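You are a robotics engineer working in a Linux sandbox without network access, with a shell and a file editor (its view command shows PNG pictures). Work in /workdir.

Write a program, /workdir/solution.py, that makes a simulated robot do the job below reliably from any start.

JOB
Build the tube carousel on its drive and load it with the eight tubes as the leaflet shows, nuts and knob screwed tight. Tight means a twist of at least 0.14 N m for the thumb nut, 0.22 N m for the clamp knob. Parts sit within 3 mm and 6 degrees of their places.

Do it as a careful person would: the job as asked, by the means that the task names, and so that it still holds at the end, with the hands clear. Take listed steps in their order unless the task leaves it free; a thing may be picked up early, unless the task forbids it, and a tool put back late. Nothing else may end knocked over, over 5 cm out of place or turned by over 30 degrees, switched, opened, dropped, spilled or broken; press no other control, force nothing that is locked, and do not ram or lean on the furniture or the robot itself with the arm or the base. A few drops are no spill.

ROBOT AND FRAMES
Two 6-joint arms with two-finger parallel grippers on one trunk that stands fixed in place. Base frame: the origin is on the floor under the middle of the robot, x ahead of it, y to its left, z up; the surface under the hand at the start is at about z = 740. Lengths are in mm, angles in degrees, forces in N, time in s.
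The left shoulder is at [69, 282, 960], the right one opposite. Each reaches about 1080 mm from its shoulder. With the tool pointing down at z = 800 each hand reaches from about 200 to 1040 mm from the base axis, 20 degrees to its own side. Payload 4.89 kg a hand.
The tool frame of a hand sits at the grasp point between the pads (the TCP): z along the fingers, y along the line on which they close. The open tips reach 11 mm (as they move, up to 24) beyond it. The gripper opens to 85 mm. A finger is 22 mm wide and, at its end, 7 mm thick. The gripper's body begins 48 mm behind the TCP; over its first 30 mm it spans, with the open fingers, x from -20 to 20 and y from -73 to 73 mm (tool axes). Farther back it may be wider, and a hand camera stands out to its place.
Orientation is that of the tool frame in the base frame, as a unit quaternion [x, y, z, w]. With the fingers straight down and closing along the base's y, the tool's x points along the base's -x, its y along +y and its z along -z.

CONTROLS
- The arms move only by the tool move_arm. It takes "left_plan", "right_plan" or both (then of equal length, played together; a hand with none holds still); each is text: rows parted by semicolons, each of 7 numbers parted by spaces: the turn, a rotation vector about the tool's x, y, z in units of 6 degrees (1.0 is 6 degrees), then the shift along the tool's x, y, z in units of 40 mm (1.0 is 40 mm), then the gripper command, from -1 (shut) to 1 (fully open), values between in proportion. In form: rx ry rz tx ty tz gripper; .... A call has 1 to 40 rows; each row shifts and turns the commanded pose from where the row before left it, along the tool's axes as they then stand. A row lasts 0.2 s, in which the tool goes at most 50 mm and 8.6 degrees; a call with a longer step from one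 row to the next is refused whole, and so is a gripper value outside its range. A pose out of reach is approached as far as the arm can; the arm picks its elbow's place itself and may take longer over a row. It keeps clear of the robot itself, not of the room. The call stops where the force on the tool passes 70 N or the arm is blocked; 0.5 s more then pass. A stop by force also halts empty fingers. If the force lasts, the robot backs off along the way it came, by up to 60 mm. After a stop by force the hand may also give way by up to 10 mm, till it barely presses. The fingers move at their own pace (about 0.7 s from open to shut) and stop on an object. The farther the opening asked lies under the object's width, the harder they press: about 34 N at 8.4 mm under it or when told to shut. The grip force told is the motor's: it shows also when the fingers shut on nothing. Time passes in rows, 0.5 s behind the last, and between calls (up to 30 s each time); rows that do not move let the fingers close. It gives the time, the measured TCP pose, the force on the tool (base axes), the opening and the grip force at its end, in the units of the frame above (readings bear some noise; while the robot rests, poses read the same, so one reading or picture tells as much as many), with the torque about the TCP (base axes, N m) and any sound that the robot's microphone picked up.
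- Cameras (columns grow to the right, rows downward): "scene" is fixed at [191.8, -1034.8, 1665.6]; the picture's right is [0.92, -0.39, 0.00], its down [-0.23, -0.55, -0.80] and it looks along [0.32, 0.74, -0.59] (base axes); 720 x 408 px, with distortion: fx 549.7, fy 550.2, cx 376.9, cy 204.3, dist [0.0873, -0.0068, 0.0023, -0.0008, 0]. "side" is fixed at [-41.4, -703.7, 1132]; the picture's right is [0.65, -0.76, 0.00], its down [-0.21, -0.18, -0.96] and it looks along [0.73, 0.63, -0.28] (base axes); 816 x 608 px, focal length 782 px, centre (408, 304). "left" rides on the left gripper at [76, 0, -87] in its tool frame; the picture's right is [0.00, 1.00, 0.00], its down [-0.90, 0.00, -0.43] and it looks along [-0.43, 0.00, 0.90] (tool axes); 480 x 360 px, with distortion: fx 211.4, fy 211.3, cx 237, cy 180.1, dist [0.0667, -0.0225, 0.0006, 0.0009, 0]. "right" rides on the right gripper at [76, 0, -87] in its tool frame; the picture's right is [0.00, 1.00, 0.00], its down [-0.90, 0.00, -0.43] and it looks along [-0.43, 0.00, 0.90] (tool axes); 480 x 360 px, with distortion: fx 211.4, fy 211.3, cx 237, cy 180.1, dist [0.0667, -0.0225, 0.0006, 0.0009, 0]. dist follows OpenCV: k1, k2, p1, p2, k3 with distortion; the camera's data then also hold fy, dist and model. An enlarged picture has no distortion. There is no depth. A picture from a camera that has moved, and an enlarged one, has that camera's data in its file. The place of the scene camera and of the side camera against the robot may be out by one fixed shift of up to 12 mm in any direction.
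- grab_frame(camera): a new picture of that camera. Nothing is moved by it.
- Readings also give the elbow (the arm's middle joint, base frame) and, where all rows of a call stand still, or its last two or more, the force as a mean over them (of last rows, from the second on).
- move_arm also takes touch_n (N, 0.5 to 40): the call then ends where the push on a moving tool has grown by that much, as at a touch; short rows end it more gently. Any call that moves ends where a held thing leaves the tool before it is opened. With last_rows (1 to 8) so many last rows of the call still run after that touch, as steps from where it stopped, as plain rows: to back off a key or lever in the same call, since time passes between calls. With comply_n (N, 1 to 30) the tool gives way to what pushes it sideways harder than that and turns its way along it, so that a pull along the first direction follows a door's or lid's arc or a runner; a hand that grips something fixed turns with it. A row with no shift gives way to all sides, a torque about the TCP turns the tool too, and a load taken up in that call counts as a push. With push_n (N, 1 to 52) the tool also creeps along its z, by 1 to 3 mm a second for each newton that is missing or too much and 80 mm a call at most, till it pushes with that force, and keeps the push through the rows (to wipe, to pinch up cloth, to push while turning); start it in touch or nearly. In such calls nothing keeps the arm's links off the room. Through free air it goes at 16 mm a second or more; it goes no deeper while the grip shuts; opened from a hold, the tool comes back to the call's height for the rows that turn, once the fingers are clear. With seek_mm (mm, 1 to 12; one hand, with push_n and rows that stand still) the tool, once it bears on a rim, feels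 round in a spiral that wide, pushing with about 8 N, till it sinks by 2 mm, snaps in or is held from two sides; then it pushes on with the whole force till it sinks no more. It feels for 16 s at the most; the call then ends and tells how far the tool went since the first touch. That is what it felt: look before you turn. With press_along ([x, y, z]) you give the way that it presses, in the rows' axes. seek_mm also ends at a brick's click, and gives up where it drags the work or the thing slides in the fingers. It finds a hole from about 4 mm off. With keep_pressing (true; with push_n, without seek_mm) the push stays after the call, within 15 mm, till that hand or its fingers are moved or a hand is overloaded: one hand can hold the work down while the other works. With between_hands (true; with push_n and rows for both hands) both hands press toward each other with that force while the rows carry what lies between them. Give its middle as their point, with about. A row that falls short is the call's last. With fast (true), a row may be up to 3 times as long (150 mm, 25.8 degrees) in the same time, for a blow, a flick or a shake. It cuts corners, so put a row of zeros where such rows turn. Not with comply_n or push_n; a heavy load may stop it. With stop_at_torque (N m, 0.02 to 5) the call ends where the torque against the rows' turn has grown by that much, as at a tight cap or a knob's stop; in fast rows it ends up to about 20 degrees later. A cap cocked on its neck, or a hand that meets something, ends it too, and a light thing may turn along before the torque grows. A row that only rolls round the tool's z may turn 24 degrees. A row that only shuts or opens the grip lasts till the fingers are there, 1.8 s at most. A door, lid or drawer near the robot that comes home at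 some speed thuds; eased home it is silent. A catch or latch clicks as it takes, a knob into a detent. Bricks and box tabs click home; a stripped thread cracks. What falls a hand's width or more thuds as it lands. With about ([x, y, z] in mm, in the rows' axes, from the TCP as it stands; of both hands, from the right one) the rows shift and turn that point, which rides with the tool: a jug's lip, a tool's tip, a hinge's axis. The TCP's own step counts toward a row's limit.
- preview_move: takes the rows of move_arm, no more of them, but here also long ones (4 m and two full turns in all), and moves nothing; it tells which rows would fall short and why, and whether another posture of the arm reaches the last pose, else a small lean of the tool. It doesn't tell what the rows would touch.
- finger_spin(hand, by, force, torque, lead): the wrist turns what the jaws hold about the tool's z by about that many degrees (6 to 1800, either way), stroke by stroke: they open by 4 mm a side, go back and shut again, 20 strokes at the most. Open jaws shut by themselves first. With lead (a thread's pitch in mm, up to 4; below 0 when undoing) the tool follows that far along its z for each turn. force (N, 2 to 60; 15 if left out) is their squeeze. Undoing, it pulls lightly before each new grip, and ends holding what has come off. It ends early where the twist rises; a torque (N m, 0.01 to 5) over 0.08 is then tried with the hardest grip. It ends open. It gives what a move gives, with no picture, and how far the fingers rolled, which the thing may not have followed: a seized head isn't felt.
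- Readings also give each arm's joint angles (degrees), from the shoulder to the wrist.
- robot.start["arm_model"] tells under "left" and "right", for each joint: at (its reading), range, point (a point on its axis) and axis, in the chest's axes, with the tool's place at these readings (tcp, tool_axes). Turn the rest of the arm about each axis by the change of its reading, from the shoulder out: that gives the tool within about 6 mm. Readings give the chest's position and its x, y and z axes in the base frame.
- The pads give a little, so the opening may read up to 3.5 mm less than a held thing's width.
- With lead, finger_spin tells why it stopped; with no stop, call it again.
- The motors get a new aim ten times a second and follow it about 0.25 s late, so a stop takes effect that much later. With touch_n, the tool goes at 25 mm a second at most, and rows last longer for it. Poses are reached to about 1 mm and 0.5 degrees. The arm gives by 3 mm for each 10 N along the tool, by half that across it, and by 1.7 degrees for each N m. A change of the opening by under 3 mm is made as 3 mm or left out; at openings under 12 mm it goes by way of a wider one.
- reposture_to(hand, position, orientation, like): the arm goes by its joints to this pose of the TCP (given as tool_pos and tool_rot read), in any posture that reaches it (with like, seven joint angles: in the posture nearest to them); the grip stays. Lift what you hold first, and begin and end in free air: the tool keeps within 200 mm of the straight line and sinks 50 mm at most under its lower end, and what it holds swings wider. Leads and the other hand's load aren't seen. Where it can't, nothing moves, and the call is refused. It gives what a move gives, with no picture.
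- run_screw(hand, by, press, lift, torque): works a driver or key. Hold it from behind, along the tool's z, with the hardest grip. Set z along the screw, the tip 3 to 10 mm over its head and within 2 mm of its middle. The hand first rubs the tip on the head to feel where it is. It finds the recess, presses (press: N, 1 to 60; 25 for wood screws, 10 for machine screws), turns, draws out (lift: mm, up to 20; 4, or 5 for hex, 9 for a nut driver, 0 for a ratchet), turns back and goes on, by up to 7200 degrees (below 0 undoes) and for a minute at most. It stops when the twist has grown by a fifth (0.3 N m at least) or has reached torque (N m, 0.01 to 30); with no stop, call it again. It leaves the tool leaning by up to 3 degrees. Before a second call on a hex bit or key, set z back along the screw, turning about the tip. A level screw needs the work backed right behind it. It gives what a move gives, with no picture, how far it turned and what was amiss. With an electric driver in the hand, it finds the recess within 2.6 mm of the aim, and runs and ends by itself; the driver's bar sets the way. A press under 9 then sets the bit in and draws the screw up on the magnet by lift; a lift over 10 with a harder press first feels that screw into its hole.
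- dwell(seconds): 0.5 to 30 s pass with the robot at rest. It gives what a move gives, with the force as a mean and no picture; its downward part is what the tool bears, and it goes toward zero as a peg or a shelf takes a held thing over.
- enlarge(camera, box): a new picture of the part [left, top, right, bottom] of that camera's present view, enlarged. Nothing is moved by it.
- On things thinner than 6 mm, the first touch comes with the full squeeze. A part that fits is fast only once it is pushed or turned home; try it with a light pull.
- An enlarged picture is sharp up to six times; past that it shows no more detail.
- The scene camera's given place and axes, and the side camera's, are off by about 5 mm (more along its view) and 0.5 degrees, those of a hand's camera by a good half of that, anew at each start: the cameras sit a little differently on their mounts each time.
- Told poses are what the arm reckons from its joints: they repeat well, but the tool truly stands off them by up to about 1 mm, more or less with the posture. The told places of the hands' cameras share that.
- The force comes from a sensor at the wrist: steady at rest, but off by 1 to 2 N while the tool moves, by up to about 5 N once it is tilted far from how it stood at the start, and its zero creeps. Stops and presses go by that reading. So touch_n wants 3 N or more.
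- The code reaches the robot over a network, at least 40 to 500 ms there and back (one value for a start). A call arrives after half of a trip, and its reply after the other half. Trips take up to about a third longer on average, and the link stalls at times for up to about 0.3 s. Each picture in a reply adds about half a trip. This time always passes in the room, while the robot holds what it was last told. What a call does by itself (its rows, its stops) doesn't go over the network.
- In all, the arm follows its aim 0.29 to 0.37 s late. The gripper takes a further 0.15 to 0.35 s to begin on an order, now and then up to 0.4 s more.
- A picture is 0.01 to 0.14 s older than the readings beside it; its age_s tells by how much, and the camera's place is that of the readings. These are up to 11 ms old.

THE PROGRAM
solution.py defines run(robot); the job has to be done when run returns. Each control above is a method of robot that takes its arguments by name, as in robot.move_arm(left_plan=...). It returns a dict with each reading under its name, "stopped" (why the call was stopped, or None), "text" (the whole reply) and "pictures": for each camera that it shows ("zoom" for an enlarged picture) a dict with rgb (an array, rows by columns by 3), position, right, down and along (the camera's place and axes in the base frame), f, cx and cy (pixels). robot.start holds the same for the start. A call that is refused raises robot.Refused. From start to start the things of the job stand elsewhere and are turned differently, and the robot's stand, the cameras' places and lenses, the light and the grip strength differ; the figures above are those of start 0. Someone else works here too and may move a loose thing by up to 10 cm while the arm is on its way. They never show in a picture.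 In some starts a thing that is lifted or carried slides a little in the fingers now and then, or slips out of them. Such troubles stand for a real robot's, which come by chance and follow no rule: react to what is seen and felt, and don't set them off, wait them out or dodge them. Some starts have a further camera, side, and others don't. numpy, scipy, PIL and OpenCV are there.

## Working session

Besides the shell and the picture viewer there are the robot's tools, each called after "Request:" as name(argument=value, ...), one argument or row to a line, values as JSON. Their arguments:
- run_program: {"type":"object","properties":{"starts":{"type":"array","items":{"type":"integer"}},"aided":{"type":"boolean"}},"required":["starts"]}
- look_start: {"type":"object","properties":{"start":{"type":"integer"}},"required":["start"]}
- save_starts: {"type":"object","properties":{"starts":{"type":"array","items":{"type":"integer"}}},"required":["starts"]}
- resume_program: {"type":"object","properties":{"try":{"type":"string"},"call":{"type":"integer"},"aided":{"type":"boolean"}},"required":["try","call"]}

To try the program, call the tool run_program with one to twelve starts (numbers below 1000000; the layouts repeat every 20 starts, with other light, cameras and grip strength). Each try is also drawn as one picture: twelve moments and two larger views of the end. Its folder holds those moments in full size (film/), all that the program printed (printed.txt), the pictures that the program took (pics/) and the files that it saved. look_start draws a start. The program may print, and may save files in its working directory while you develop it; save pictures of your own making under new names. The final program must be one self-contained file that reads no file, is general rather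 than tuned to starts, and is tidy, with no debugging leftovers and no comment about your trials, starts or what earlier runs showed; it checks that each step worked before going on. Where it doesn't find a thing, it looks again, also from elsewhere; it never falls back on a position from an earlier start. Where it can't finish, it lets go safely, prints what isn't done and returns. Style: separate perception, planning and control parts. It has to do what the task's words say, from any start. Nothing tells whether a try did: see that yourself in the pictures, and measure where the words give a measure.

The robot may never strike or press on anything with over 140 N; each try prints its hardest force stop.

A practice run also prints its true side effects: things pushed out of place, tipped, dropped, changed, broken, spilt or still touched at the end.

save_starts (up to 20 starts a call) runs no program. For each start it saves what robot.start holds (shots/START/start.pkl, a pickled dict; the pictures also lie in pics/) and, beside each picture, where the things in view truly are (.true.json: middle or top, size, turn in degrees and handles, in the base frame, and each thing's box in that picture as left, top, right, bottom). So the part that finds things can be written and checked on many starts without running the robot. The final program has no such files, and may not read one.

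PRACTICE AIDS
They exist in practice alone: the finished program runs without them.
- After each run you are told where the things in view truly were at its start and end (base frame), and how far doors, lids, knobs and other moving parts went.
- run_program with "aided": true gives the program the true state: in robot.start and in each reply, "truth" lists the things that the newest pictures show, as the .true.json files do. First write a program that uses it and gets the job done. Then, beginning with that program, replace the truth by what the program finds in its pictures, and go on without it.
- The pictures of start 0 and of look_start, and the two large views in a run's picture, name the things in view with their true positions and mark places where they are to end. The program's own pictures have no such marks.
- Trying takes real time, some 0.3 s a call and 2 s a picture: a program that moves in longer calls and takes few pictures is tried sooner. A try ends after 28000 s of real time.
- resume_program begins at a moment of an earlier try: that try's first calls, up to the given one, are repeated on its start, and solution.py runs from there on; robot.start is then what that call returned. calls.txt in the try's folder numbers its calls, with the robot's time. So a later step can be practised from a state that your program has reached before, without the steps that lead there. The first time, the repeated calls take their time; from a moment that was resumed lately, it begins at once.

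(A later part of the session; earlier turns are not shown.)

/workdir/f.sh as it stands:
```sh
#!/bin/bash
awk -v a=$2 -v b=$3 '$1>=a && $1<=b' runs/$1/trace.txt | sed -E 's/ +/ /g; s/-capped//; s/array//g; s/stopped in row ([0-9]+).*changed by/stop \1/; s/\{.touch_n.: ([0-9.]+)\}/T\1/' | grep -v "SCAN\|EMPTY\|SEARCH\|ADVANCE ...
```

```bash
cd /workdir && for s in 10 12; do echo == $s; grep -E "DROP|RECOGNISED black|RECOGNISED grey|SETBACK| plan .*disc|leaning .*disc" runs/019_start$s/trace.txt | sed -E 's/ +/ /g; s/array//g; s/\.[0-9]+ / /g;s/\.[0-9]+,/,/g' | grep -v "was dropped" | awk '/DROP/{on=7} on>0{print;on--}' | cut -c1-140; done; n=$(grep -m1 "met something" runs/019_start10/trace.txt | cut -d' ' -f1); ./f.sh 019_start10 $((n-2)) $n 200
```

```text
== 10
96 139 DROP lower disc [616. 46. 912.] row 11
103 146 leaning lower disc [617 112 756.84] lean 10 az 89 q0 v1 col 0 3.5s
103 146 RECOGNISED black [619. 119. 743.] ('lower disc', ([618, 117 , 784.34]), 'lean 11')
103 146 leaning lower disc [617 112 756.95] lean 10 az 90 q0 v0 col 1 8.9s
104 146 leaning lower disc [617 111 755.84] lean 11 az 88 q0 v0 col 1 3.2s
104 146 RECOGNISED black [618. 112. 757.] None
104 146 plan lower disc [617 112 756.84] lean 11 ('left', 'tilt 11>0', ([ 0., 0., 45.]), 'cost 34', (), ([32, 32]), ([613, -10, 788. ]), 'le
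111 181 DROP lower disc [616. 63. 900.] row 7
117 188 leaning lower disc [630 112 756.51] lean 10 az 81 q0 v1 col 0 8.9s
118 188 leaning lower disc [630 112 756.74] lean 10 az 81 q0 v1 col 0 4.0s
118 188 RECOGNISED black [631. 112. 757.] ('lower disc', ([631 , 117, 784.25]), 'lean 11')
118 188 plan lower disc [630 112 756.74] lean 11 ('left', 'tilt 11>0', ([ 0., 0., 45.]), 'cost 34', (), ([32, 32]), ([613, -10, 788. ]), 'le
120 205 leaning lower disc [630 112 757.74] lean 10 az 82 q0 v0 col 1 3.7s
125 219 DROP lower disc [624. 62. 900.] row 7
132 226 leaning lower disc [621 115 756.61] lean 10 az 83 q0 v1 col 0 3.3s
132 226 RECOGNISED black [630. 117. 743.] ('lower disc', ([622, 120, 784.13]), 'lean 11')
132 226 leaning lower disc [621 115 752.69] lean 10 az 84 q1 v0 col 0 8.7s
133 226 leaning lower disc [621 116 753.45] lean 10 az 84 q0 v0 col 0 3.5s
133 226 RECOGNISED black [622. 116. 753.] None
133 226 plan lower disc [621 115 756.61] lean 11 ('left', 'tilt 11>0', ([ 0., 0., 45.]), 'cost 33', (), ([32, 32]), ([613, -10, 788. ]), 'le
214 413 DROP upper disc [612. -40. 913.] row 14
222 420 leaning upper disc [614 -8 787.34] lean 4 az -159 q0 v0 col 0 9.0s
223 420 leaning upper disc [617 7 770.87] lean 18 az 122 q0 v0 col 0 2.9s
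223 420 RECOGNISED grey [615. -9. 787.] None
226 436 leaning upper disc [613 -6 785 ] lean 9 az 157 q0 v0 col 0 8.4s
227 436 leaning upper disc [617 5 772.54] lean 21 az 111 q0 v0 col 0 3.4s
227 436 RECOGNISED grey [614. -7. 785.] None
== 12
94 140 DROP lower disc [604. 44. 912.] row 11
101 146 leaning lower disc [647 127 754.39] lean 9 az 82 q0 v0 col 1 3.7s
101 146 RECOGNISED black [650. 134. 743.] ('lower disc', ([647, 132, 782. ]), 'lean 10')
101 146 leaning lower disc [647 127 754.58] lean 9 az 81 q0 v0 col 1 9.0s
102 146 leaning lower disc [647 127 754.58] lean 9 az 81 q0 v0 col 1 3.4s
102 146 RECOGNISED black [647. 127. 755.] ('lower disc', ([647, 132, 782.19]), 'lean 10')
102 146 plan lower disc [647 127 754.39] lean 10 ('left', 'tilt 10>0', ([ 0., 0., 45.]), 'cost 35', (), ([32, 32]), ([614. , -10, 788. ]), '
109 183 DROP lower disc [635. 76. 877.] row 7
116 191 leaning lower disc [637 84 764.26] lean 16 az 78 q0 v1 col 1 3.5s
116 191 RECOGNISED black [637. 86. 743.] ('lower disc', ([639, 92, 791.18]), 'lean 16')
116 191 leaning lower disc [637 84 764.37] lean 15 az 79 q0 v0 col 1 9.3s
117 191 leaning lower disc [637 84 757. ] lean 14 az 78 q0 v0 col 0 3.5s
117 191 RECOGNISED black [638. 85. 764.] None
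117 191 plan lower disc [637 84 764.26] lean 16 ('left', 'tilt 16>0', ([ 0., 0., 45.]), 'cost 13', (False,), ([32, 32]), ([414, 189, 740. ])
135 251 DROP lower disc [554. 49. 897.] row 17
143 258 leaning lower disc [495 83 743.01] lean 2 az 164 q0 v0 col 1 3.7s
143 258 RECOGNISED black [498. 86. 743.] ('lower disc', ([493, 84, 768. ]), 'lean 0')
143 258 leaning lower disc [495 83 743.07] lean 2 az 166 q0 v0 col 1 9.1s
144 258 leaning lower disc [495 83 743.17] lean 2 az 167 q0 v0 col 1 3.7s
144 258 RECOGNISED black [495. 83. 743.] None
145 258 plan lower disc [493 84 740. ] lean 0 ('left', 'tilt 0>0', ([ 0., 0., 45.]), 'cost 35', (), ([32, 32]), ([614. , -10, 788. ]), 'lean
252 506 DROP upper disc [618. -29. 912.] row 17
259 513 leaning upper disc [599 11 771 ] lean 14 az 147 q0 v0 col 0 8.7s
260 513 leaning upper disc [613 -8 792.23] lean 0 az -73 q1 v0 col 0 3.2s
260 513 RECOGNISED grey [600. 12. 771.] None
263 531 leaning upper disc [614 -9 796.58] lean 4 az -17 q0 v0 col 0 8.5s
264 531 leaning upper disc [614 -7 785.29] lean 5 az -149 q0 v0 col 0 3.0s
264 531 RECOGNISED grey [615. -9. 797.] None
292 632 DROP upper disc [584. 1. 913.] row 13
299 639 leaning upper disc [619. -36 776 ] lean 24 az -94 q0 v0 col 0 8.9s
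300 639 leaning upper disc [634 -25 773.39] lean 14 az -53 q1 v0 col 0 3.2s
300 639 RECOGNISED grey [619. -37. 777.] None
303 656 leaning upper disc [631 -6 754.69] lean 48 az -169 q0 v0 col 0 8.3s
304 656 leaning upper disc [607 -10 791.18] lean 20 az 180 q0 v0 col 0 3.2s
304 656 RECOGNISED grey [632. -7. 755.] None
299 580 move r 11 [599.2, -124.3, 862.1] q6 10.2 tilt 36 F [0.4, 0.0, 0.6] w 44.4 0.1 
300 580 locate upper disc [ 602.58 -107.27 793.26] moved [ 0.35 -0.65] yaw 83.39 q0.77 v0.77 col 1.00
300 580 locate upper disc [ 597.86 -119.13 740. ] moved [-3.71 -4.89] yaw 48.22 q0.08 v0.64 col 0.94
300 580 leaning upper disc [ 602.58 -107.24 793.2 ] lean 36.0 az -95 q0.77 v0.76 col 1.00 3.4s
301 587 move r 12 T8.0 [601.0, -125.4, 833.5] q6 10.1 tilt 36 F [0.7, -0.4, 0.9] w 44.4 0.0 ["stop 9 as much as was asked; the commanded pose now lies on the row's line, as far along as the tool got"]
301 587 SETBACK the fingers met something on their way to the upper disc
301 587 REGROUP
```

```bash
cd /workdir && ls && wc -l src/* && cat src/30_planning.py
```

```text
build.sh
cal0.pkl
dev_tail.py
devlib.py
dr.sh
e1.py
e2.py
e3.py
e4.py
e5.py
e6.py
e7.py
edit.py
exp.py
explib.py
explib2.py
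f.sh
geo.py
last.sh
leaf.pkl
mkexp.sh
mont.py
ov.py
pics
runs
shots
solution.py
src
src_v1
src_v2
start0
t10.py
t11.py
t12.py
t13.py
t14.py
t15.py
t16.py
t17.py
t18.py
t19.py
t2.py
t20.py
t21.py
t22.py
t23.py
t24.py
t25.py
t3.py
t4.py
t5.py
t6.py
t7.py
t8.py
t9.py
t_col.py
t_geo.py
tr.py
view
x_disc.py
x_drop.py
x_fall.py
  182 src/00_geometry.py
  120 src/05_things.py
   55 src/07_body.py
  222 src/10_edges.py
  350 src/20_shapes.py
  427 src/30_planning.py
  169 src/40_control.py
  173 src/45_scout.py
  250 src/50_job.py
 1948 total
# ======================================================================================
# PLANNING: what is in the way, by which route a hand goes, and how it takes a part
# ======================================================================================

TRAVEL_MARGIN = 25.0        # room kept all round while a hand travels
LEAST_MARGIN = 3.0          # room needed where it takes or leaves a part ...
AMPLE_MARGIN = 14.0         # ... and the room there beyond which more is no better
JAW_PLAY = 12.0             # by how much the jaws open wider than a part ...
LEAST_PLAY = 5.0            # ... and where it is hemmed in
HOVER = 20.0                # how far a carried part stops above its entry
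TILTS = (0, 15, -15, 25, -25, 35, -35, 45, -45, 55, 65)     # about the closing line; above 0 the camera rises
STEEPEST_TILT = 78.0
TIP_ROOM = 2.25             # between the finger tips and the ground
LONGEST_FALL = 6.0          # of a part that is let go where the finger tips would touch the table before it does


@dataclass
class Berth:
    """Where a part is to be let go."""
    pose: Pose
    entry: float                # the level of its origin at which it first meets something there
    spot: np.ndarray = None     # its place on the carousel, if it goes there

    def at(self, level):
        return Pose(at_height(self.pose.p, level), self.pose.R)

    def within(self, carousel, kind):
        """The same berth on a carousel that was measured to stand in this frame."""
        yaw = self.pose.yaw + (wrap(carousel.yaw - self.pose.yaw, kind.period) if kind.period else 0)
        return replace(self, pose=upright(at_height(carousel.apply(self.spot), self.pose.p[2]), yaw))


class Bench:
    """What is known to stand on the bench."""

    def __init__(self):
        self.drive = self.rack = self.leaflet = None
        self.carousel = None        # its frame on the table; it can turn a little on the drive
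        self.loose, self.fitted = [], []
        self.open_spots = {kind: list(spots) for kind, spots in STEPS.items()}

    @property
    def due(self):
        """The kind of part that is to be fitted next."""
        return next((kind for kind, spots in self.open_spots.items() if spots), None)

    def missing(self, kind):
        return len(self.open_spots[kind]) - len(self.stock(kind))

    def complete(self):
        return all(self.missing(kind) <= 0 for kind in STEPS)

    def stock(self, kind):
        return [part for part in self.loose if part.kind is kind]

    def enter_as_fitted(self, part, spot):
        self.loose.remove(part)
        self.fitted.append(part)
        self.open_spots[part.kind] = [other for other in self.open_spots[part.kind] if other is not spot]

    def fixtures(self):
        known = ((self.drive, DRIVE_SOLIDS), (self.rack, RACK_SOLIDS + WALL_SOLIDS), (self.leaflet, LEAFLET_SOLIDS))
        return [solid.placed(pose) for pose, solids in known if pose for solid in solids]

    def solids(self, without=None):
        parts = [part for part in self.loose + self.fitted if part is not without]
        return self.fixtures() + [solid for part in parts for solid in part.solids()]

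    def holds(self, point):
        """Whether the point lies over the table, between its edges and the walls."""
        return np.all(self.rack.local(point)[:2] > TABLE_EDGES) and all(
            solid.placed(self.rack).distance(point) > 0 for solid in WALL_SOLIDS)

    def seat(self, kind, spot):
        return self.carousel @ Pose(spot + kind.seat * Z)

    def carousel_solids(self, kinds):
        """The solids that the carousel will have once the parts of these kinds are on it."""
        return [solid.placed(self.seat(kind, spot)) for kind in kinds for spot in STEPS[kind] for solid in kind.solids]

    def spot_under(self, part):
        """The open spot on the carousel at which a loose part has gone down as far as it goes by itself."""
        kind = part.kind
        for spot in self.open_spots[kind] if part.standing else ():
            offset = part.pose.p - self.seat(kind, spot).p
            if np.hypot(*offset[:2]) < 0.7 * min(kind.radius, 15) and -5 < offset[2] < kind.thread + 4:
                return spot
        return None

    def carousel_berths(self, kind):
        return [Berth(self.seat(kind, spot) @ upright((kind.glide + kind.thread) * Z, yaw), TABLE + kind.entry, spot)
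                for spot in self.open_spots[kind] for yaw in np.arange(0, 360, kind.period or 15)]

    def table_berths(self, part, lean):
        """Berths at the roomy places in front of the drive that are nearest to the part, where it leans so. Its
        top doesn't face the drive, as a hand has to come from that side to stand it up."""
        kind = part.kind
        ahead, aside = np.meshgrid(np.arange(-260, -40, 20.0), np.arange(-340, 341, 20.0))
        spots = self.drive.apply(np.stack([ahead, aside, 0 * ahead], -1).reshape(-1, 3))
        solids = self.solids(without=part if abs(part.lean - lean) > 20 else None) + self.carousel_solids(STEPS)
        room = np.min([solid.distance(spots + z * Z) for solid in solids for z in (0, 50)], 0)
        room -= max(kind.radius, kind.height / 2 if lean else 0)
        merit = 10 * np.minimum(room, 65) - np.linalg.norm(spots - part.middle, axis=1)
        berths = []
        for _ in range(3):
            spot = spots[merit.argmax()]
            merit[np.linalg.norm(spots - spot, axis=1) < 110] = -np.inf
            for axes in (leaning(yaw, pitch) for pitch in {lean, -lean} for yaw in range(0, 360, 15)):
                level = TABLE + kind.depth(axes)
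                if axes[:, 2] @ self.drive.R[:, 0] < 0.1:
                    berths.append(Berth(Pose(at_height(spot - kind.height / 2 * axes[:, 2], level), axes), level))
        return berths


@lru_cache(maxsize=None)
def hand_balls(opening):
    """The hand as balls (middle and radius) in the tool's frame; its boxes count as points on their faces."""
    points = np.concatenate([solid.hull(max(7.0, min(solid.half))) for solid in gripper_solids(opening)])
    return np.concatenate([np.c_[points, np.zeros(len(points))], HOUSING])


class Body:
    """An arm with its hand and what that holds (a part with its pose in the tool's frame), among solids."""

    def __init__(self, side, opening, solids, load=None):
        idle_arm = [cylinder(95, place[2] - 10, 1500, place) for other, place in WAITING.items() if other != side]
        self.side, self.solids = side, solids + idle_arm
        points = load.hull(10) if load else np.zeros((0, 3))
        self.balls = np.concatenate([hand_balls(round(opening)), np.c_[points, np.zeros(len(points))]])

    def room(self, tools):
        """For each pose of the tool the distance to the nearest solid, up to twice the travel margin; below 0
        out of reach. The table, whose level is known exactly, counts as farther off than it is."""
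        arms = [Arm(self.side, tool) for tool in tools]
        hands = np.array([tool.apply(self.balls[:, :3]) for tool in tools])
        links, origins = np.array([arm.balls for arm in arms]), np.array([tool.p for tool in tools])
        lowest = np.minimum((hands[..., 2] - self.balls[:, 3]).min(1), (links[..., 2] - links[..., 3]).min(1) - 10)
        room = np.minimum([2 * TRAVEL_MARGIN if arm.slack > 0 else arm.slack for arm in arms],
                          3 * (lowest - TABLE) + 7)
        for solid in self.solids:
            room = np.minimum(room, (solid.distance(links[..., :3]) - links[..., 3]).min(1))
            near = solid.distance(origins) < 260
            if near.any():
                room[near] = np.minimum(room[near], (solid.distance(hands[near]) - self.balls[:, 3]).min(1))
        return room


def between(side, start, end, step=40.0, twist=8.0):
    """Poses from start to end in even steps; the wrist rolls the way that stays within its range."""
    def coordinates(tool):
        lean, arm = swing(-Z, tool.axis), Arm(side, tool)
        yaw, expected = bearing(-(turn(-lean) @ tool.R)[:, 0]), arm.bearing + arm.roll
        return np.r_[tool.p, lean, expected + wrap(yaw - expected)]

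    first = coordinates(start)
    change = coordinates(end) - first
    count = int(max(np.linalg.norm(change[:3]) / step, (np.linalg.norm(change[3:6]) + abs(change[6])) / twist)) + 1
    states = first + change * np.arange(1, count + 1)[:, None] / count
    return [Pose(state[:3], turn(state[3:6]) @ pointing_down(state[6])) for state in states]


def way_out(side, tool, level, slant=False):
    """The tool raised to the level, straight up or first back along its axis, and leaned away from the
    shoulder as far as it takes to stay within reach."""
    rise = max(level - tool.p[2], 0)
    back = tool.axis * min(rise / max(-tool.axis[2], 0.1), 200) * slant
    tool = Pose(at_height(tool.p - back, tool.p[2] + rise), tool.R)
    across = heading(Arm(side, tool).bearing - 90)
    leaned = (Pose(tool.p, turn(across, lean) @ tool.R) for lean in range(0, 41, 5))
    return next((pose for pose in leaned if Arm(side, pose).stretch < 0.97), tool)


def is_clear(body, start, waypoints, margin=TRAVEL_MARGIN):
    """Whether the body has the margin all the way; near either end, nearly the room that it has there."""
    tools = [start] + [tool for a, b in zip([start] + waypoints, waypoints)
                       for tool in between(body.side, a, b, 15, 6)]
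    places, ends = np.array([tool.p for tool in tools]), [start, waypoints[-1]]
    needed = np.full(len(tools), margin)
    for end, room in zip(ends, body.room(ends)):
        away = np.hypot(*(places - end.p)[:, :2].T) + [np.linalg.norm(end.turn_to(tool)) / 2 for tool in tools]
        needed = np.minimum(needed, min(0.7 * room, room - 1, AMPLE_MARGIN) + 0.2 * away)
    return np.all(body.room(tools[::4]) >= needed[::4]) and np.all(body.room(tools) >= needed)


def route(body, start, goal, margin=TRAVEL_MARGIN):
    """The lowest list of waypoints on which the body gets to the goal with room to spare, or None."""
    if body.room([goal])[0] < 0:
        return None
    if is_clear(body, start, [goal], margin):
        return [goal]
    for detour, level in product((False, True), np.arange(min(start.p[2], goal.p[2]), 1140, 30)):
        hub = [Pose((480, 150 * SIDES[body.side], level), pointing_down())] if detour else []
        for leaving, arriving in ((0, 0), (1, 0), (0, 1)):
            waypoints = [way_out(body.side, start, level, leaving), *hub,
                         way_out(body.side, goal, level, arriving), goal]
            if is_clear(body, start, waypoints, margin):
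                return waypoints
    return None


def retreat(body, start):
    """The pose, a little way up or back, by which an empty hand best gets out from among things."""
    length = np.clip(980 - start.p[2], 0, 70)
    goals = [start.shifted(length * unit(way)) for way in (-start.axis, Z - start.axis, Z)]
    return max(goals, key=lambda goal: np.minimum(body.room(between(body.side, start, goal, 10)), LEAST_MARGIN).sum())


def sidestep(body, start, margin):
    """The nearest pose beside the start from which the way up is free."""
    steps = [0 * X] + [length * heading(angle) for length in (25, 50, 100) for angle in range(0, 360, 45)]
    return next((aside for aside in map(start.shifted, steps)
                 if is_clear(body, start, [aside, way_out(body.side, aside, start.p[2] + 120)], margin)), start)


def way_to_front(body, start):
    """Where a load gets to by going level toward the open front of the bench, if it is behind and can."""
    fronts = (start.shifted(125 * heading(angle)) for angle in (180, 135, 225))
    return next((front for front in fronts if body.room([front])[0] > AMPLE_MARGIN - 1
                 and is_clear(body, start, [front], TRAVEL_MARGIN / 2)), None)


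def low_route(body, start, goal, margin=TRAVEL_MARGIN):
    """A route that keeps a load over the open table, and near it, as far as there is room for that. Or None."""
    start = start.p[0] > goal.p[0] + 50 and way_to_front(body, start) or sidestep(body, start, margin)
    climb, options = goal.p[2] - start.p[2], []
    for rise in np.arange(0, climb - 40, 25):
        raised = start.shifted(rise * Z)
        line = between(body.side, raised, Pose(at_height(goal.p, raised.p[2]), goal.R), 25, 180)
        options += [(flat_distance(via.p, start.p) * (climb - rise), raised, via)
                    for via, room in zip(line, body.room(line)) if room > 1.6 * TRAVEL_MARGIN]
    for saving, raised, via in sorted(options, key=lambda option: -option[0]):
        rest = saving > 4000 and is_clear(body, start, [raised, via]) and route(body, via, goal)
        if rest:
            return [start, raised, via, *rest]
    rest = route(body, start, goal, margin)
    return rest and [start, *rest]


@dataclass
class Hold:
    """A way to hold a part."""
    grip: Pose              # the tool in the part's frame ...
    frames: list            # ... when that is taken to be one of these
    widths: tuple           # the least and the most at which the jaws may stop on it
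    berths: list            # where it can be left from that hold
    cost: float


@dataclass
class Transfer:
    """How one hand moves a part to a berth."""
    part: Part
    side: str
    hold: Hold
    opening: float
    frame: Pose             # the one of the hold's frames that is used
    lift: np.ndarray        # the way from the part to where the hand waits and looks
    berth: Berth
    cost: float


@lru_cache(maxsize=None)
def grasp(kind, level, tilt, taken, left):
    """The tool in the frame of a part that has the pitch taken and is to be left with another one, and for what
    length of the part the pads get a hold. They stay off the ground at the first pitch, and nearly so at the last."""
    axes, tip = turn(Y, tilt - taken) @ pointing_down(), tip_reach(kind.grip_width)
    ticks = np.arange(-16, 16.1, 0.5)
    shifts = np.stack(np.meshgrid(ticks, [0], ticks), -1).reshape(-1, 3)
    origins = level * Z - kind.grip_depth * axes[:, 2] + shifts
    piece = min(kind.solids, key=lambda solid: solid.distance(level * Z))
    middle, half = piece.pose.p[2], piece.half[1]
    contact = (np.arange(middle - half + 0.25, middle + half, 0.5)[:, None] * Z - origins[:, None]) @ axes
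    on_pads = (np.abs(contact[..., 0]) < PAD_HALF - 1) & (np.abs(contact[..., 2] - tip + 19) < 18)
    tips = origins[:, None] + np.array([(-PAD_HALF, 0, tip), (PAD_HALF, 0, tip)]) @ axes.T
    first, last = (np.maximum(kind.floor + TIP_ROOM - kind.depth(ground) - (tips @ ground[2]).min(1), 0)
                   for ground in (turn(Y, taken), turn(Y, left)))
    hold = np.minimum(0.5 * on_pads.sum(1), 10) * (first == 0) * (last < LONGEST_FALL)
    best = np.argmax(hold - 0.15 * np.linalg.norm(shifts, axis=1) - 0.3 * last)
    return Pose(origins[best], axes), hold[best]


def cheapest(body, options, target=None):
    """The best of the options, each a cost, a choice and the tool's poses on the way. Lack of room adds to
    the cost, and so does a target that the camera can't see from the last pose."""
    best = (np.inf, None)
    for cost, choice, tools in sorted(options, key=lambda option: option[0]):
        if cost >= best[0]:
            break
        room = body.room(tools[:1])[0]
        if room < LEAST_MARGIN or cost + 4 * (AMPLE_MARGIN - room) >= best[0]:
            continue
        room = min(room, body.room(tools[1:]).min())
        cost += 4 * max(AMPLE_MARGIN - room, 0)
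        if target is not None and any(solid.blocks((tools[-1] @ CAMERA).p, target[None])[0] for solid in body.solids):
            cost += 40
        if room >= LEAST_MARGIN and cost < best[0]:
            best = (cost, choice)
    return best


def ways_to_take(side, part, frames, grip):
    for frame in frames:
        tool = frame @ grip
        arm = Arm(side, tool)
        may_slant = tool.axis[2] > -0.99 and not (part.standing and part.kind in TUBES)
        for slant in range(1 + may_slant) if arm.slack > 0 else ():
            lift = way_out(side, tool, tool.p[2] + 45, slant).p - tool.p
            lift *= min(80 / np.linalg.norm(lift), 1)
            beyond = [way_out(side, tool, tool.p[2] + rise, slant) for rise in (165, 125, 85)]
            yield (15 * slant + 0.06 * abs(arm.roll), (frame, lift),
                   [tool, *beyond, *(tool.shifted(share * lift) for share in (0.25, 0.5, 0.75, 1))])


def ways_to_leave(side, part, berths, grip):
    tips = grip.apply([(x, 0, tip_reach(part.kind.grip_width)) for x in (-PAD_HALF, PAD_HALF)])
    for berth in berths:
        fall = max(TABLE + TIP_ROOM - berth.pose.apply(tips)[:, 2].min(), 0)
        berth = replace(berth, pose=berth.pose.shifted(fall * Z), entry=berth.entry + fall)
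        tools = [berth.at(level) @ grip for level in np.linspace(berth.pose.p[2], berth.entry + HOVER, 6)]
        arm = Arm(side, tools[0])
        if arm.slack > 0 and angle_between(tools[0].axis, -Z) < STEEPEST_TILT:
            yield 0.06 * abs(arm.roll) + 0.05 * flat_distance(berth.pose.p, part.middle) + 3 * fall, berth, tools


def by_pitch(things, pitch_of):
    groups = {}
    for thing in things:
        groups.setdefault(wrap(round(pitch_of(thing))), []).append(thing)
    return groups


def firm_holds(part, berths):
    """The holds in which the pads close squarely on the part's sides."""
    kind = part.kind
    frames = by_pitch(part.frames(), lambda frame: 0 if kind.period or part.standing else frame.pitch)
    berths = by_pitch(berths, lambda berth: berth.pose.pitch)
    for level, tilt, taken, left in product((kind.grip_level, *kind.spare_levels), TILTS, frames, berths):
        steepest = max(abs(tilt), abs(wrap(tilt - taken + left)))
        if steepest < STEEPEST_TILT and (level == kind.grip_level or abs(left) == 90):
            grip, length = grasp(kind, level, tilt, taken, left)
            if length >= 4:
                yield Hold(grip, frames[taken], (kind.grip_width,) * 2, berths[left], 1.5 * steepest + 5 * (10 - length))


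def rough_holds(part, berths):
    """The holds in which the pads close on a part from any side, so that it has to turn to suit them."""
    kind, frame = part.kind, part.frames()[0]
    hull = part.hull(3)
    narrowest = min(kind.grip_width, kind.height)
    berths = [berth for berth in berths if abs(wrap(berth.pose.pitch - frame.pitch)) < 15]
    tip = tip_reach(narrowest)
    for level, yaw, tilt in product((kind.grip_level, *kind.spare_levels[-1:]), range(0, 360, 10), TILTS):
        tool = Pose(part.pose.apply(level * Z), leaning(yaw, tilt) @ pointing_down()) @ Pose((7 - tip) * Z)
        tips = tool.apply([(-PAD_HALF, 0, tip), (PAD_HALF, 0, tip)])
        tool = tool.shifted(max(hull[:, 2].min() + TIP_ROOM - tips[:, 2].min(), 0) * Z)
        points = tool.local(hull)
        across = points[(np.abs(points[:, 0]) < PAD_HALF + 3) & (points[:, 2] < tip + 3), 1]
        if len(across) and narrowest - 3 < np.ptp(across) < 55:
            grip = frame.inverse() @ tool @ Pose((across.min() + across.max()) / 2 * Y)
            yield Hold(grip, [frame], (narrowest, np.ptp(across)), berths, 40 + 1.5 * abs(tilt) + 2 * np.ptp(across))


def plan_transfer(part, berths, solids, hemmed_in=False):
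    """The best way to take the part and leave it at one of the berths, or None."""
    holds, play = list(firm_holds(part, berths)), JAW_PLAY
    if hemmed_in and not part.kind.period:
        holds, play = holds + list(rough_holds(part, berths)), LEAST_PLAY
        solids = [solid.grown(0.5 - LEAST_MARGIN) for solid in solids]
    options = [(hold.cost + 0.25 * max(-sign * part.middle[1], 0), side, hold)
               for side, sign in SIDES.items() for hold in holds]
    best = None
    for cost, side, hold in sorted(options, key=lambda option: option[0]):
        if best and cost >= best.cost:
            break
        opening = hold.widths[1] + play
        body = Body(side, opening, solids)
        taking, way = cheapest(body, ways_to_take(side, part, hold.frames, hold.grip), part.body)
        leaving, berth = cheapest(body, ways_to_leave(side, part, hold.berths, hold.grip)) if way else (0, None)
        if berth and (best is None or cost + taking + leaving < best.cost):
            best = Transfer(part, side, hold, opening, *way, berth, cost + taking + leaving)
    return best


def plan_fitting(bench, part):
    return plan_transfer(part, bench.carousel_berths(part.kind), bench.solids(without=part))


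def plan_rearrangement(bench, part):
    """A transfer that stands the part up at a roomy place on the table, or at least brings that nearer.
    Failing all else, the fingers may come to rest on a low edge beside it."""
    solids, own = bench.solids(without=part), 0 if part.standing or part.kind.period else round(part.lean)
    tall = [solid for solid in solids if solid.top > part.hull()[:, 2].min() + 10]
    tries = [(lean, solids, False) for lean in dict.fromkeys((0, min(own, 90), own))]
    tries += [(own, solids, True), (own, tall, True)]
    plans = (plan_transfer(part, bench.table_berths(part, lean), *conditions) for lean, *conditions in tries)
    return next(filter(None, plans), None)


def plan_advance(bench, parts):
    """A transfer that fits one of the parts or stands it up; else one that makes room for that. Or None."""
    direct = ((plan_fitting if part.standing else plan_rearrangement)(bench, part) for part in parts)
    crowd = parts + [other for other in bench.loose if other not in parts
                     and other.solids()[0].distance(parts[0].body) < 60]
    return next(filter(None, chain(direct, (plan_rearrangement(bench, part) for part in crowd))), None)


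def awkward_parts(bench):
    """The loose parts that would be hard to get at once the disc that is due is on the drive."""
    kinds = list(STEPS)
    later = [part for part in bench.loose if kinds.index(part.kind) > kinds.index(bench.due)]
    for part in later:
        if flat_distance(part.middle, bench.drive.p) < 190 and part.kind not in TUBES:
            solids = [solid for other in later if other is not part for solid in other.solids()]
            solids += bench.fixtures() + bench.carousel_solids(kinds[:kinds.index(part.kind)])
            plan = part.standing and plan_transfer(part, bench.carousel_berths(part.kind), solids)
            if not plan or plan.cost > 66:
                yield part


def plan_unloading(bench, side, part, grip):
    """A berth on the table for a part that is already held so, or None."""
    body = Body(side, part.kind.grip_width + JAW_PLAY, bench.solids())
    berths = (cheapest(body, ways_to_leave(side, part, bench.table_berths(part, lean), grip))[1]
              for lean in (0, 90, 180))
    return next(filter(None, berths), None)
```

```bash
cd /workdir && cat src/50_job.py
```

```text
# ======================================================================================
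# THE JOB
# ======================================================================================

SPARE_ROUNDS = 20           # for each step of the leaflet, beyond one for each part


class Job:
    def __init__(self, robot):
        self.bench = Bench()
        self.hands = {side: Hand(robot, side, self.bench) for side in SIDES}
        self.scout = Scout(self.hands, self.bench)

    def carry_out(self):
        self.scout.take_stock()
        for kind in STEPS:
            if kind.period:
                self.clear_footprint()
            if kind is KNOB:
                self.attempt(self.straighten_carousel, self.scout.active)
            for _ in range(len(STEPS[kind]) + SPARE_ROUNDS):
                if self.bench.due is kind:
                    self.attempt(self.advance, kind)
            if self.bench.due is kind:
                raise Impasse(f"the {kind.name} doesn't get fitted")

    def attempt(self, action, *arguments):
        try:
            action(*arguments)
        except Setback as trouble:
            print(f"Setback: {trouble}.")
            self.regroup()

    def regroup(self):
        """Gets the hand empty and clear, and finds out how things lie now."""
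        hand = self.scout.active
        self.empty(hand)
        with suppress(Setback):
            hand.travel(hand.pose, WIDE_OPEN)
            self.scout.measure_carousel(hand)
            self.scout.scan(hand)
        if not self.bench.complete():
            self.scout.scan_from(hand.side, self.bench.drive.local(hand.pose.p)[:2])
        self.scout.search(self.bench.complete)

    def empty(self, hand):
        """Takes the hand out of where it is, and has it set down what it still holds: at a roomy place if it can."""
        for _ in range(2):
            with suppress(Setback):
                hand.back_off()
                berth = hand.load and plan_unloading(self.bench, hand.side, Part(hand.load.kind, hand.held_pose),
                                                     hand.load.pose.inverse())
                if berth:
                    self.set_down(hand, berth)
            if not hand.load:
                return
        with suppress(Setback):
            hand.feel((hand.pose.shifted((TABLE - hand.held_pose.p[2]) * Z), 4), force=5)
            hand.release()
        hand.back_off()

    def clear_footprint(self):
        """Moves aside the parts that the next disc would overhang."""
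        tried = []
        while len(tried) < SPARE_ROUNDS:
            part = next((part for part in awkward_parts(self.bench) if part not in tried), None)
            if part is None:
                return
            tried.append(part)
            plan = plan_rearrangement(self.bench, part)
            if plan:
                self.attempt(self.transfer, plan)

    def advance(self, kind):
        """Takes one part of the kind a step nearer to being fitted; those that were found last go first."""
        bench = self.bench
        self.scout.search(lambda: bench.stock(kind))
        parts = bench.stock(kind)[::-1]
        if not parts:
            raise Impasse(f"no {kind.name} is to be seen")
        for part in parts:
            if bench.spot_under(part) is not None:
                return self.finish(self.scout.active, part, bench.spot_under(part))
        plan = plan_advance(bench, parts)
        if plan is None:
            raise Impasse(f"the {kind.name} can't be got at")
        return self.transfer(plan)

    def transfer(self, plan):
        hand = self.scout.engage(plan.side)
        self.pick(hand, plan)
        if plan.berth.spot is None:
            self.set_down(hand, plan.berth)
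        else:
            self.finish(hand, self.put(hand, plan.berth), plan.berth.spot)

    def inspect(self, hand, part):
        """Makes sure from close by where a loose part is, and how it lies."""
        if not self.scout.sight(hand, part, 8, afresh=part.kind.thread or part.kind.period or not part.standing):
            self.bench.loose.remove(part)
            raise Setback(f"the {part.kind.name} isn't where it was thought to be")

    def pick(self, hand, plan):
        part, kind = plan.part, plan.part.kind
        hand.travel((plan.frame @ plan.hold.grip).shifted(plan.lift), plan.opening)
        self.inspect(hand, part)
        part.pose = min(part.frames(), key=lambda frame: np.linalg.norm(frame.turn_to(plan.frame)))
        if np.linalg.norm(part.pose.turn_to(plan.frame)) > 18:
            raise Setback(f"the {kind.name} lies otherwise than was thought")
        tool = part.pose @ plan.hold.grip
        touched = hand.feel((tool.shifted(0.85 * plan.lift), 5), (tool.shifted(0.1 * plan.lift), 5), (tool, 2))
        if touched and np.linalg.norm(hand.pose.p - tool.p) > 8:
            raise Setback(f"the fingers met something on their way to the {kind.name}")
        hand.grip(kind, kind.squeeze, plan.hold.widths)
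        if part.standing:
            self.scout.sight(hand, part, 3)
        self.bench.loose.remove(part)
        hand.load = Part(kind, hand.pose.inverse() @ part.pose)
        if hand.feel((hand.pose.shifted(plan.lift * (1 if kind in TUBES and part.standing else 0.5)), 5), force=25):
            hand.release()
            raise Setback(f"the {kind.name} doesn't come free")

    def let_go(self, hand, berth):
        """Opens the fingers, enters the part as lying in the berth, and takes the hand up from it."""
        part = Part(hand.load.kind, berth.pose)
        hand.release()
        self.bench.loose.append(part)
        hand.move(hand.pose.shifted(max(berth.entry + HOVER - berth.pose.p[2], 45) * Z))
        return part

    def set_down(self, hand, berth):
        """Lowers the held part onto the table by touch, and looks how it has come to rest."""
        grip = hand.load.pose.inverse()
        hand.travel(berth.at(berth.entry + HOVER) @ grip)
        hand.feel((berth.at(berth.entry - 3) @ grip, 2), force=5)
        part = self.let_go(hand, berth)
        hand.travel(Pose(part.body + 130 * Z, pointing_down()), WIDE_OPEN)
        self.inspect(hand, part)

    def put(self, hand, berth):
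        """Brings the held part to its berth on the carousel and lets it go there."""
        kind = hand.load.kind
        hand.travel(berth.at(berth.entry + HOVER) @ hand.load.pose.inverse())
        for twist in (0, 0, 1.2, -1.2) if kind.period else (0, 0, 0):
            self.scout.sight_load(hand)
            self.scout.measure_carousel(hand)
            berth = berth.within(self.bench.carousel, kind)
            if self.lower(hand, replace(berth, pose=berth.pose @ Pose(R=turn(Z, twist)))):
                return self.let_go(hand, berth)
            hand.feel((hand.pose.shifted((berth.entry + HOVER - hand.held_pose.p[2]) * Z), 5), force=25)
        raise Setback(f"the {kind.name} doesn't go into its place")

    def lower(self, hand, berth):
        """Lowers the held part by touch, and tells whether it got all the way down."""
        kind, grip, rest = hand.load.kind, hand.load.pose.inverse(), berth.pose.p[2]
        end = rest if kind.glide else rest - 3
        legs = [(berth.entry - 3, 2), *[(rest + 4, 5)] * int(rest + 4 < berth.entry - 3), (end, 1.5)]

        def sink(line):
            hand.feel(*((line.at(level) @ grip, step) for level, step in legs if level < hand.held_pose.p[2]))
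            return hand.held_pose.p[2] < rest + kind.snag / 2

        hand.move(berth.at(berth.entry + 5) @ grip)
        if sink(berth):
            return True
        blocked_at = hand.held_pose.p[2]
        hand.seek()
        return hand.held_pose.p[2] < blocked_at - 1.5 and sink(replace(berth, pose=hand.held_pose))

    def finish(self, hand, part, spot):
        if part.kind.thread:
            self.screw_down(hand, part, self.bench.seat(part.kind, spot).p[2])
        self.confirm(hand, part, spot)

    def screw_down(self, hand, part, seat):
        """Takes the nut or knob afresh, right on its axis, spins it down to the level of its seat and tightens it."""
        kind = part.kind
        to_go = float(np.clip(part.pose.p[2] - seat, 0, kind.thread))
        level = seat + to_go + kind.grip_level + kind.grip_depth
        above = Pose(at_height(part.pose.p, level + 30), pointing_down())
        hand.travel(Pose(above.p, pointing_down(Arm(hand.side, above).bearing + STROKE / 2)),
                    kind.grip_width + JAW_PLAY)
        if not self.scout.sight(hand, part, 3):
            self.bench.loose.remove(part)
            raise Setback(f"the {kind.name} didn't stay on its thread")
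        centre = at_height(part.pose.p, level)
        hand.feel((Pose(centre, hand.pose.R), 4))
        hand.spin_down(kind, centre, int((360 * to_go / kind.pitch - 200) / STROKE))
        hand.roll(Arm(hand.side, hand.pose).roll)
        tight = hand.tighten(kind)
        part.pose = Pose(at_height(part.pose.p, seat), part.pose.R)
        hand.move(hand.pose.shifted(45 * Z))
        if not tight:
            raise Setback(f"the {kind.name} doesn't get tight")

    def straighten_carousel(self, hand):
        """Turns the carousel, which the nuts drag round within its play, back into line with the drive."""
        kind = UPPER_DISC
        for _ in range(3):
            if abs(wrap(self.bench.carousel.yaw - hand.drive.yaw)) < 1:
                return
            hub = Pose((kind.seat + kind.grip_level + kind.grip_depth) * Z, pointing_down())
            hand.travel((self.bench.carousel @ hub).shifted(45 * Z), kind.grip_width + JAW_PLAY)
            self.scout.measure_carousel(hand)
            hand.feel((self.bench.carousel @ hub, 4))
            hand.grip(kind, 5)
            hand.roll(wrap(self.bench.carousel.yaw - hand.drive.yaw), stop_at_torque=0.5)
            hand.set_jaws(kind.grip_width + JAW_PLAY)
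            hand.move(hand.pose.shifted(45 * Z))
            self.scout.measure_carousel(hand)

    def confirm(self, hand, part, spot):
        """Checks by eye, from further sides if need be, that the part is on its seat, and enters it as fitted."""
        bench, kind = self.bench, part.kind
        above = at_height(part.pose.p, TABLE + max(kind.seat + kind.height, SHAFT_TOP) + 70)
        found = None
        for yaw in (None, 50, -50):
            if yaw:
                hand.travel(Pose(above, pointing_down(yaw)), WIDE_OPEN)
            self.scout.measure_carousel(hand)
            found = self.scout.find_on_post(hand, kind, spot, 0.45, part) or found
            if found:
                part.pose, seat = found.pose, bench.seat(kind, spot)
                if flat_distance(part.pose.p, seat.p) < 3 and abs(part.pose.p[2] - seat.p[2]) < 4:
                    part.pose = Pose(at_height(part.pose.p, seat.p[2]), part.pose.R)
                    return bench.enter_as_fitted(part, spot)
        if not found:
            bench.loose.remove(part)
        raise Setback(f"the {kind.name} doesn't sit in its place")

    def stand_down(self):
        """Lets go safely, and takes both hands clear."""
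        for hand in self.hands.values():
            with suppress(Setback):
                if hand.load:
                    self.empty(hand)
                hand.wait_aside()

    def undone(self):
        return ", ".join(f"{len(spots)} x {kind.name}" for kind, spots in self.bench.open_spots.items() if spots)


def run(robot):
    job = Job(robot)
    try:
        job.carry_out()
        print("The carousel is built, tightened and loaded.")
    except (Setback, Impasse, robot.Refused) as trouble:
        print(f"Stopped: {trouble}. Not fitted: {job.undone()}.")
    job.stand_down()
```

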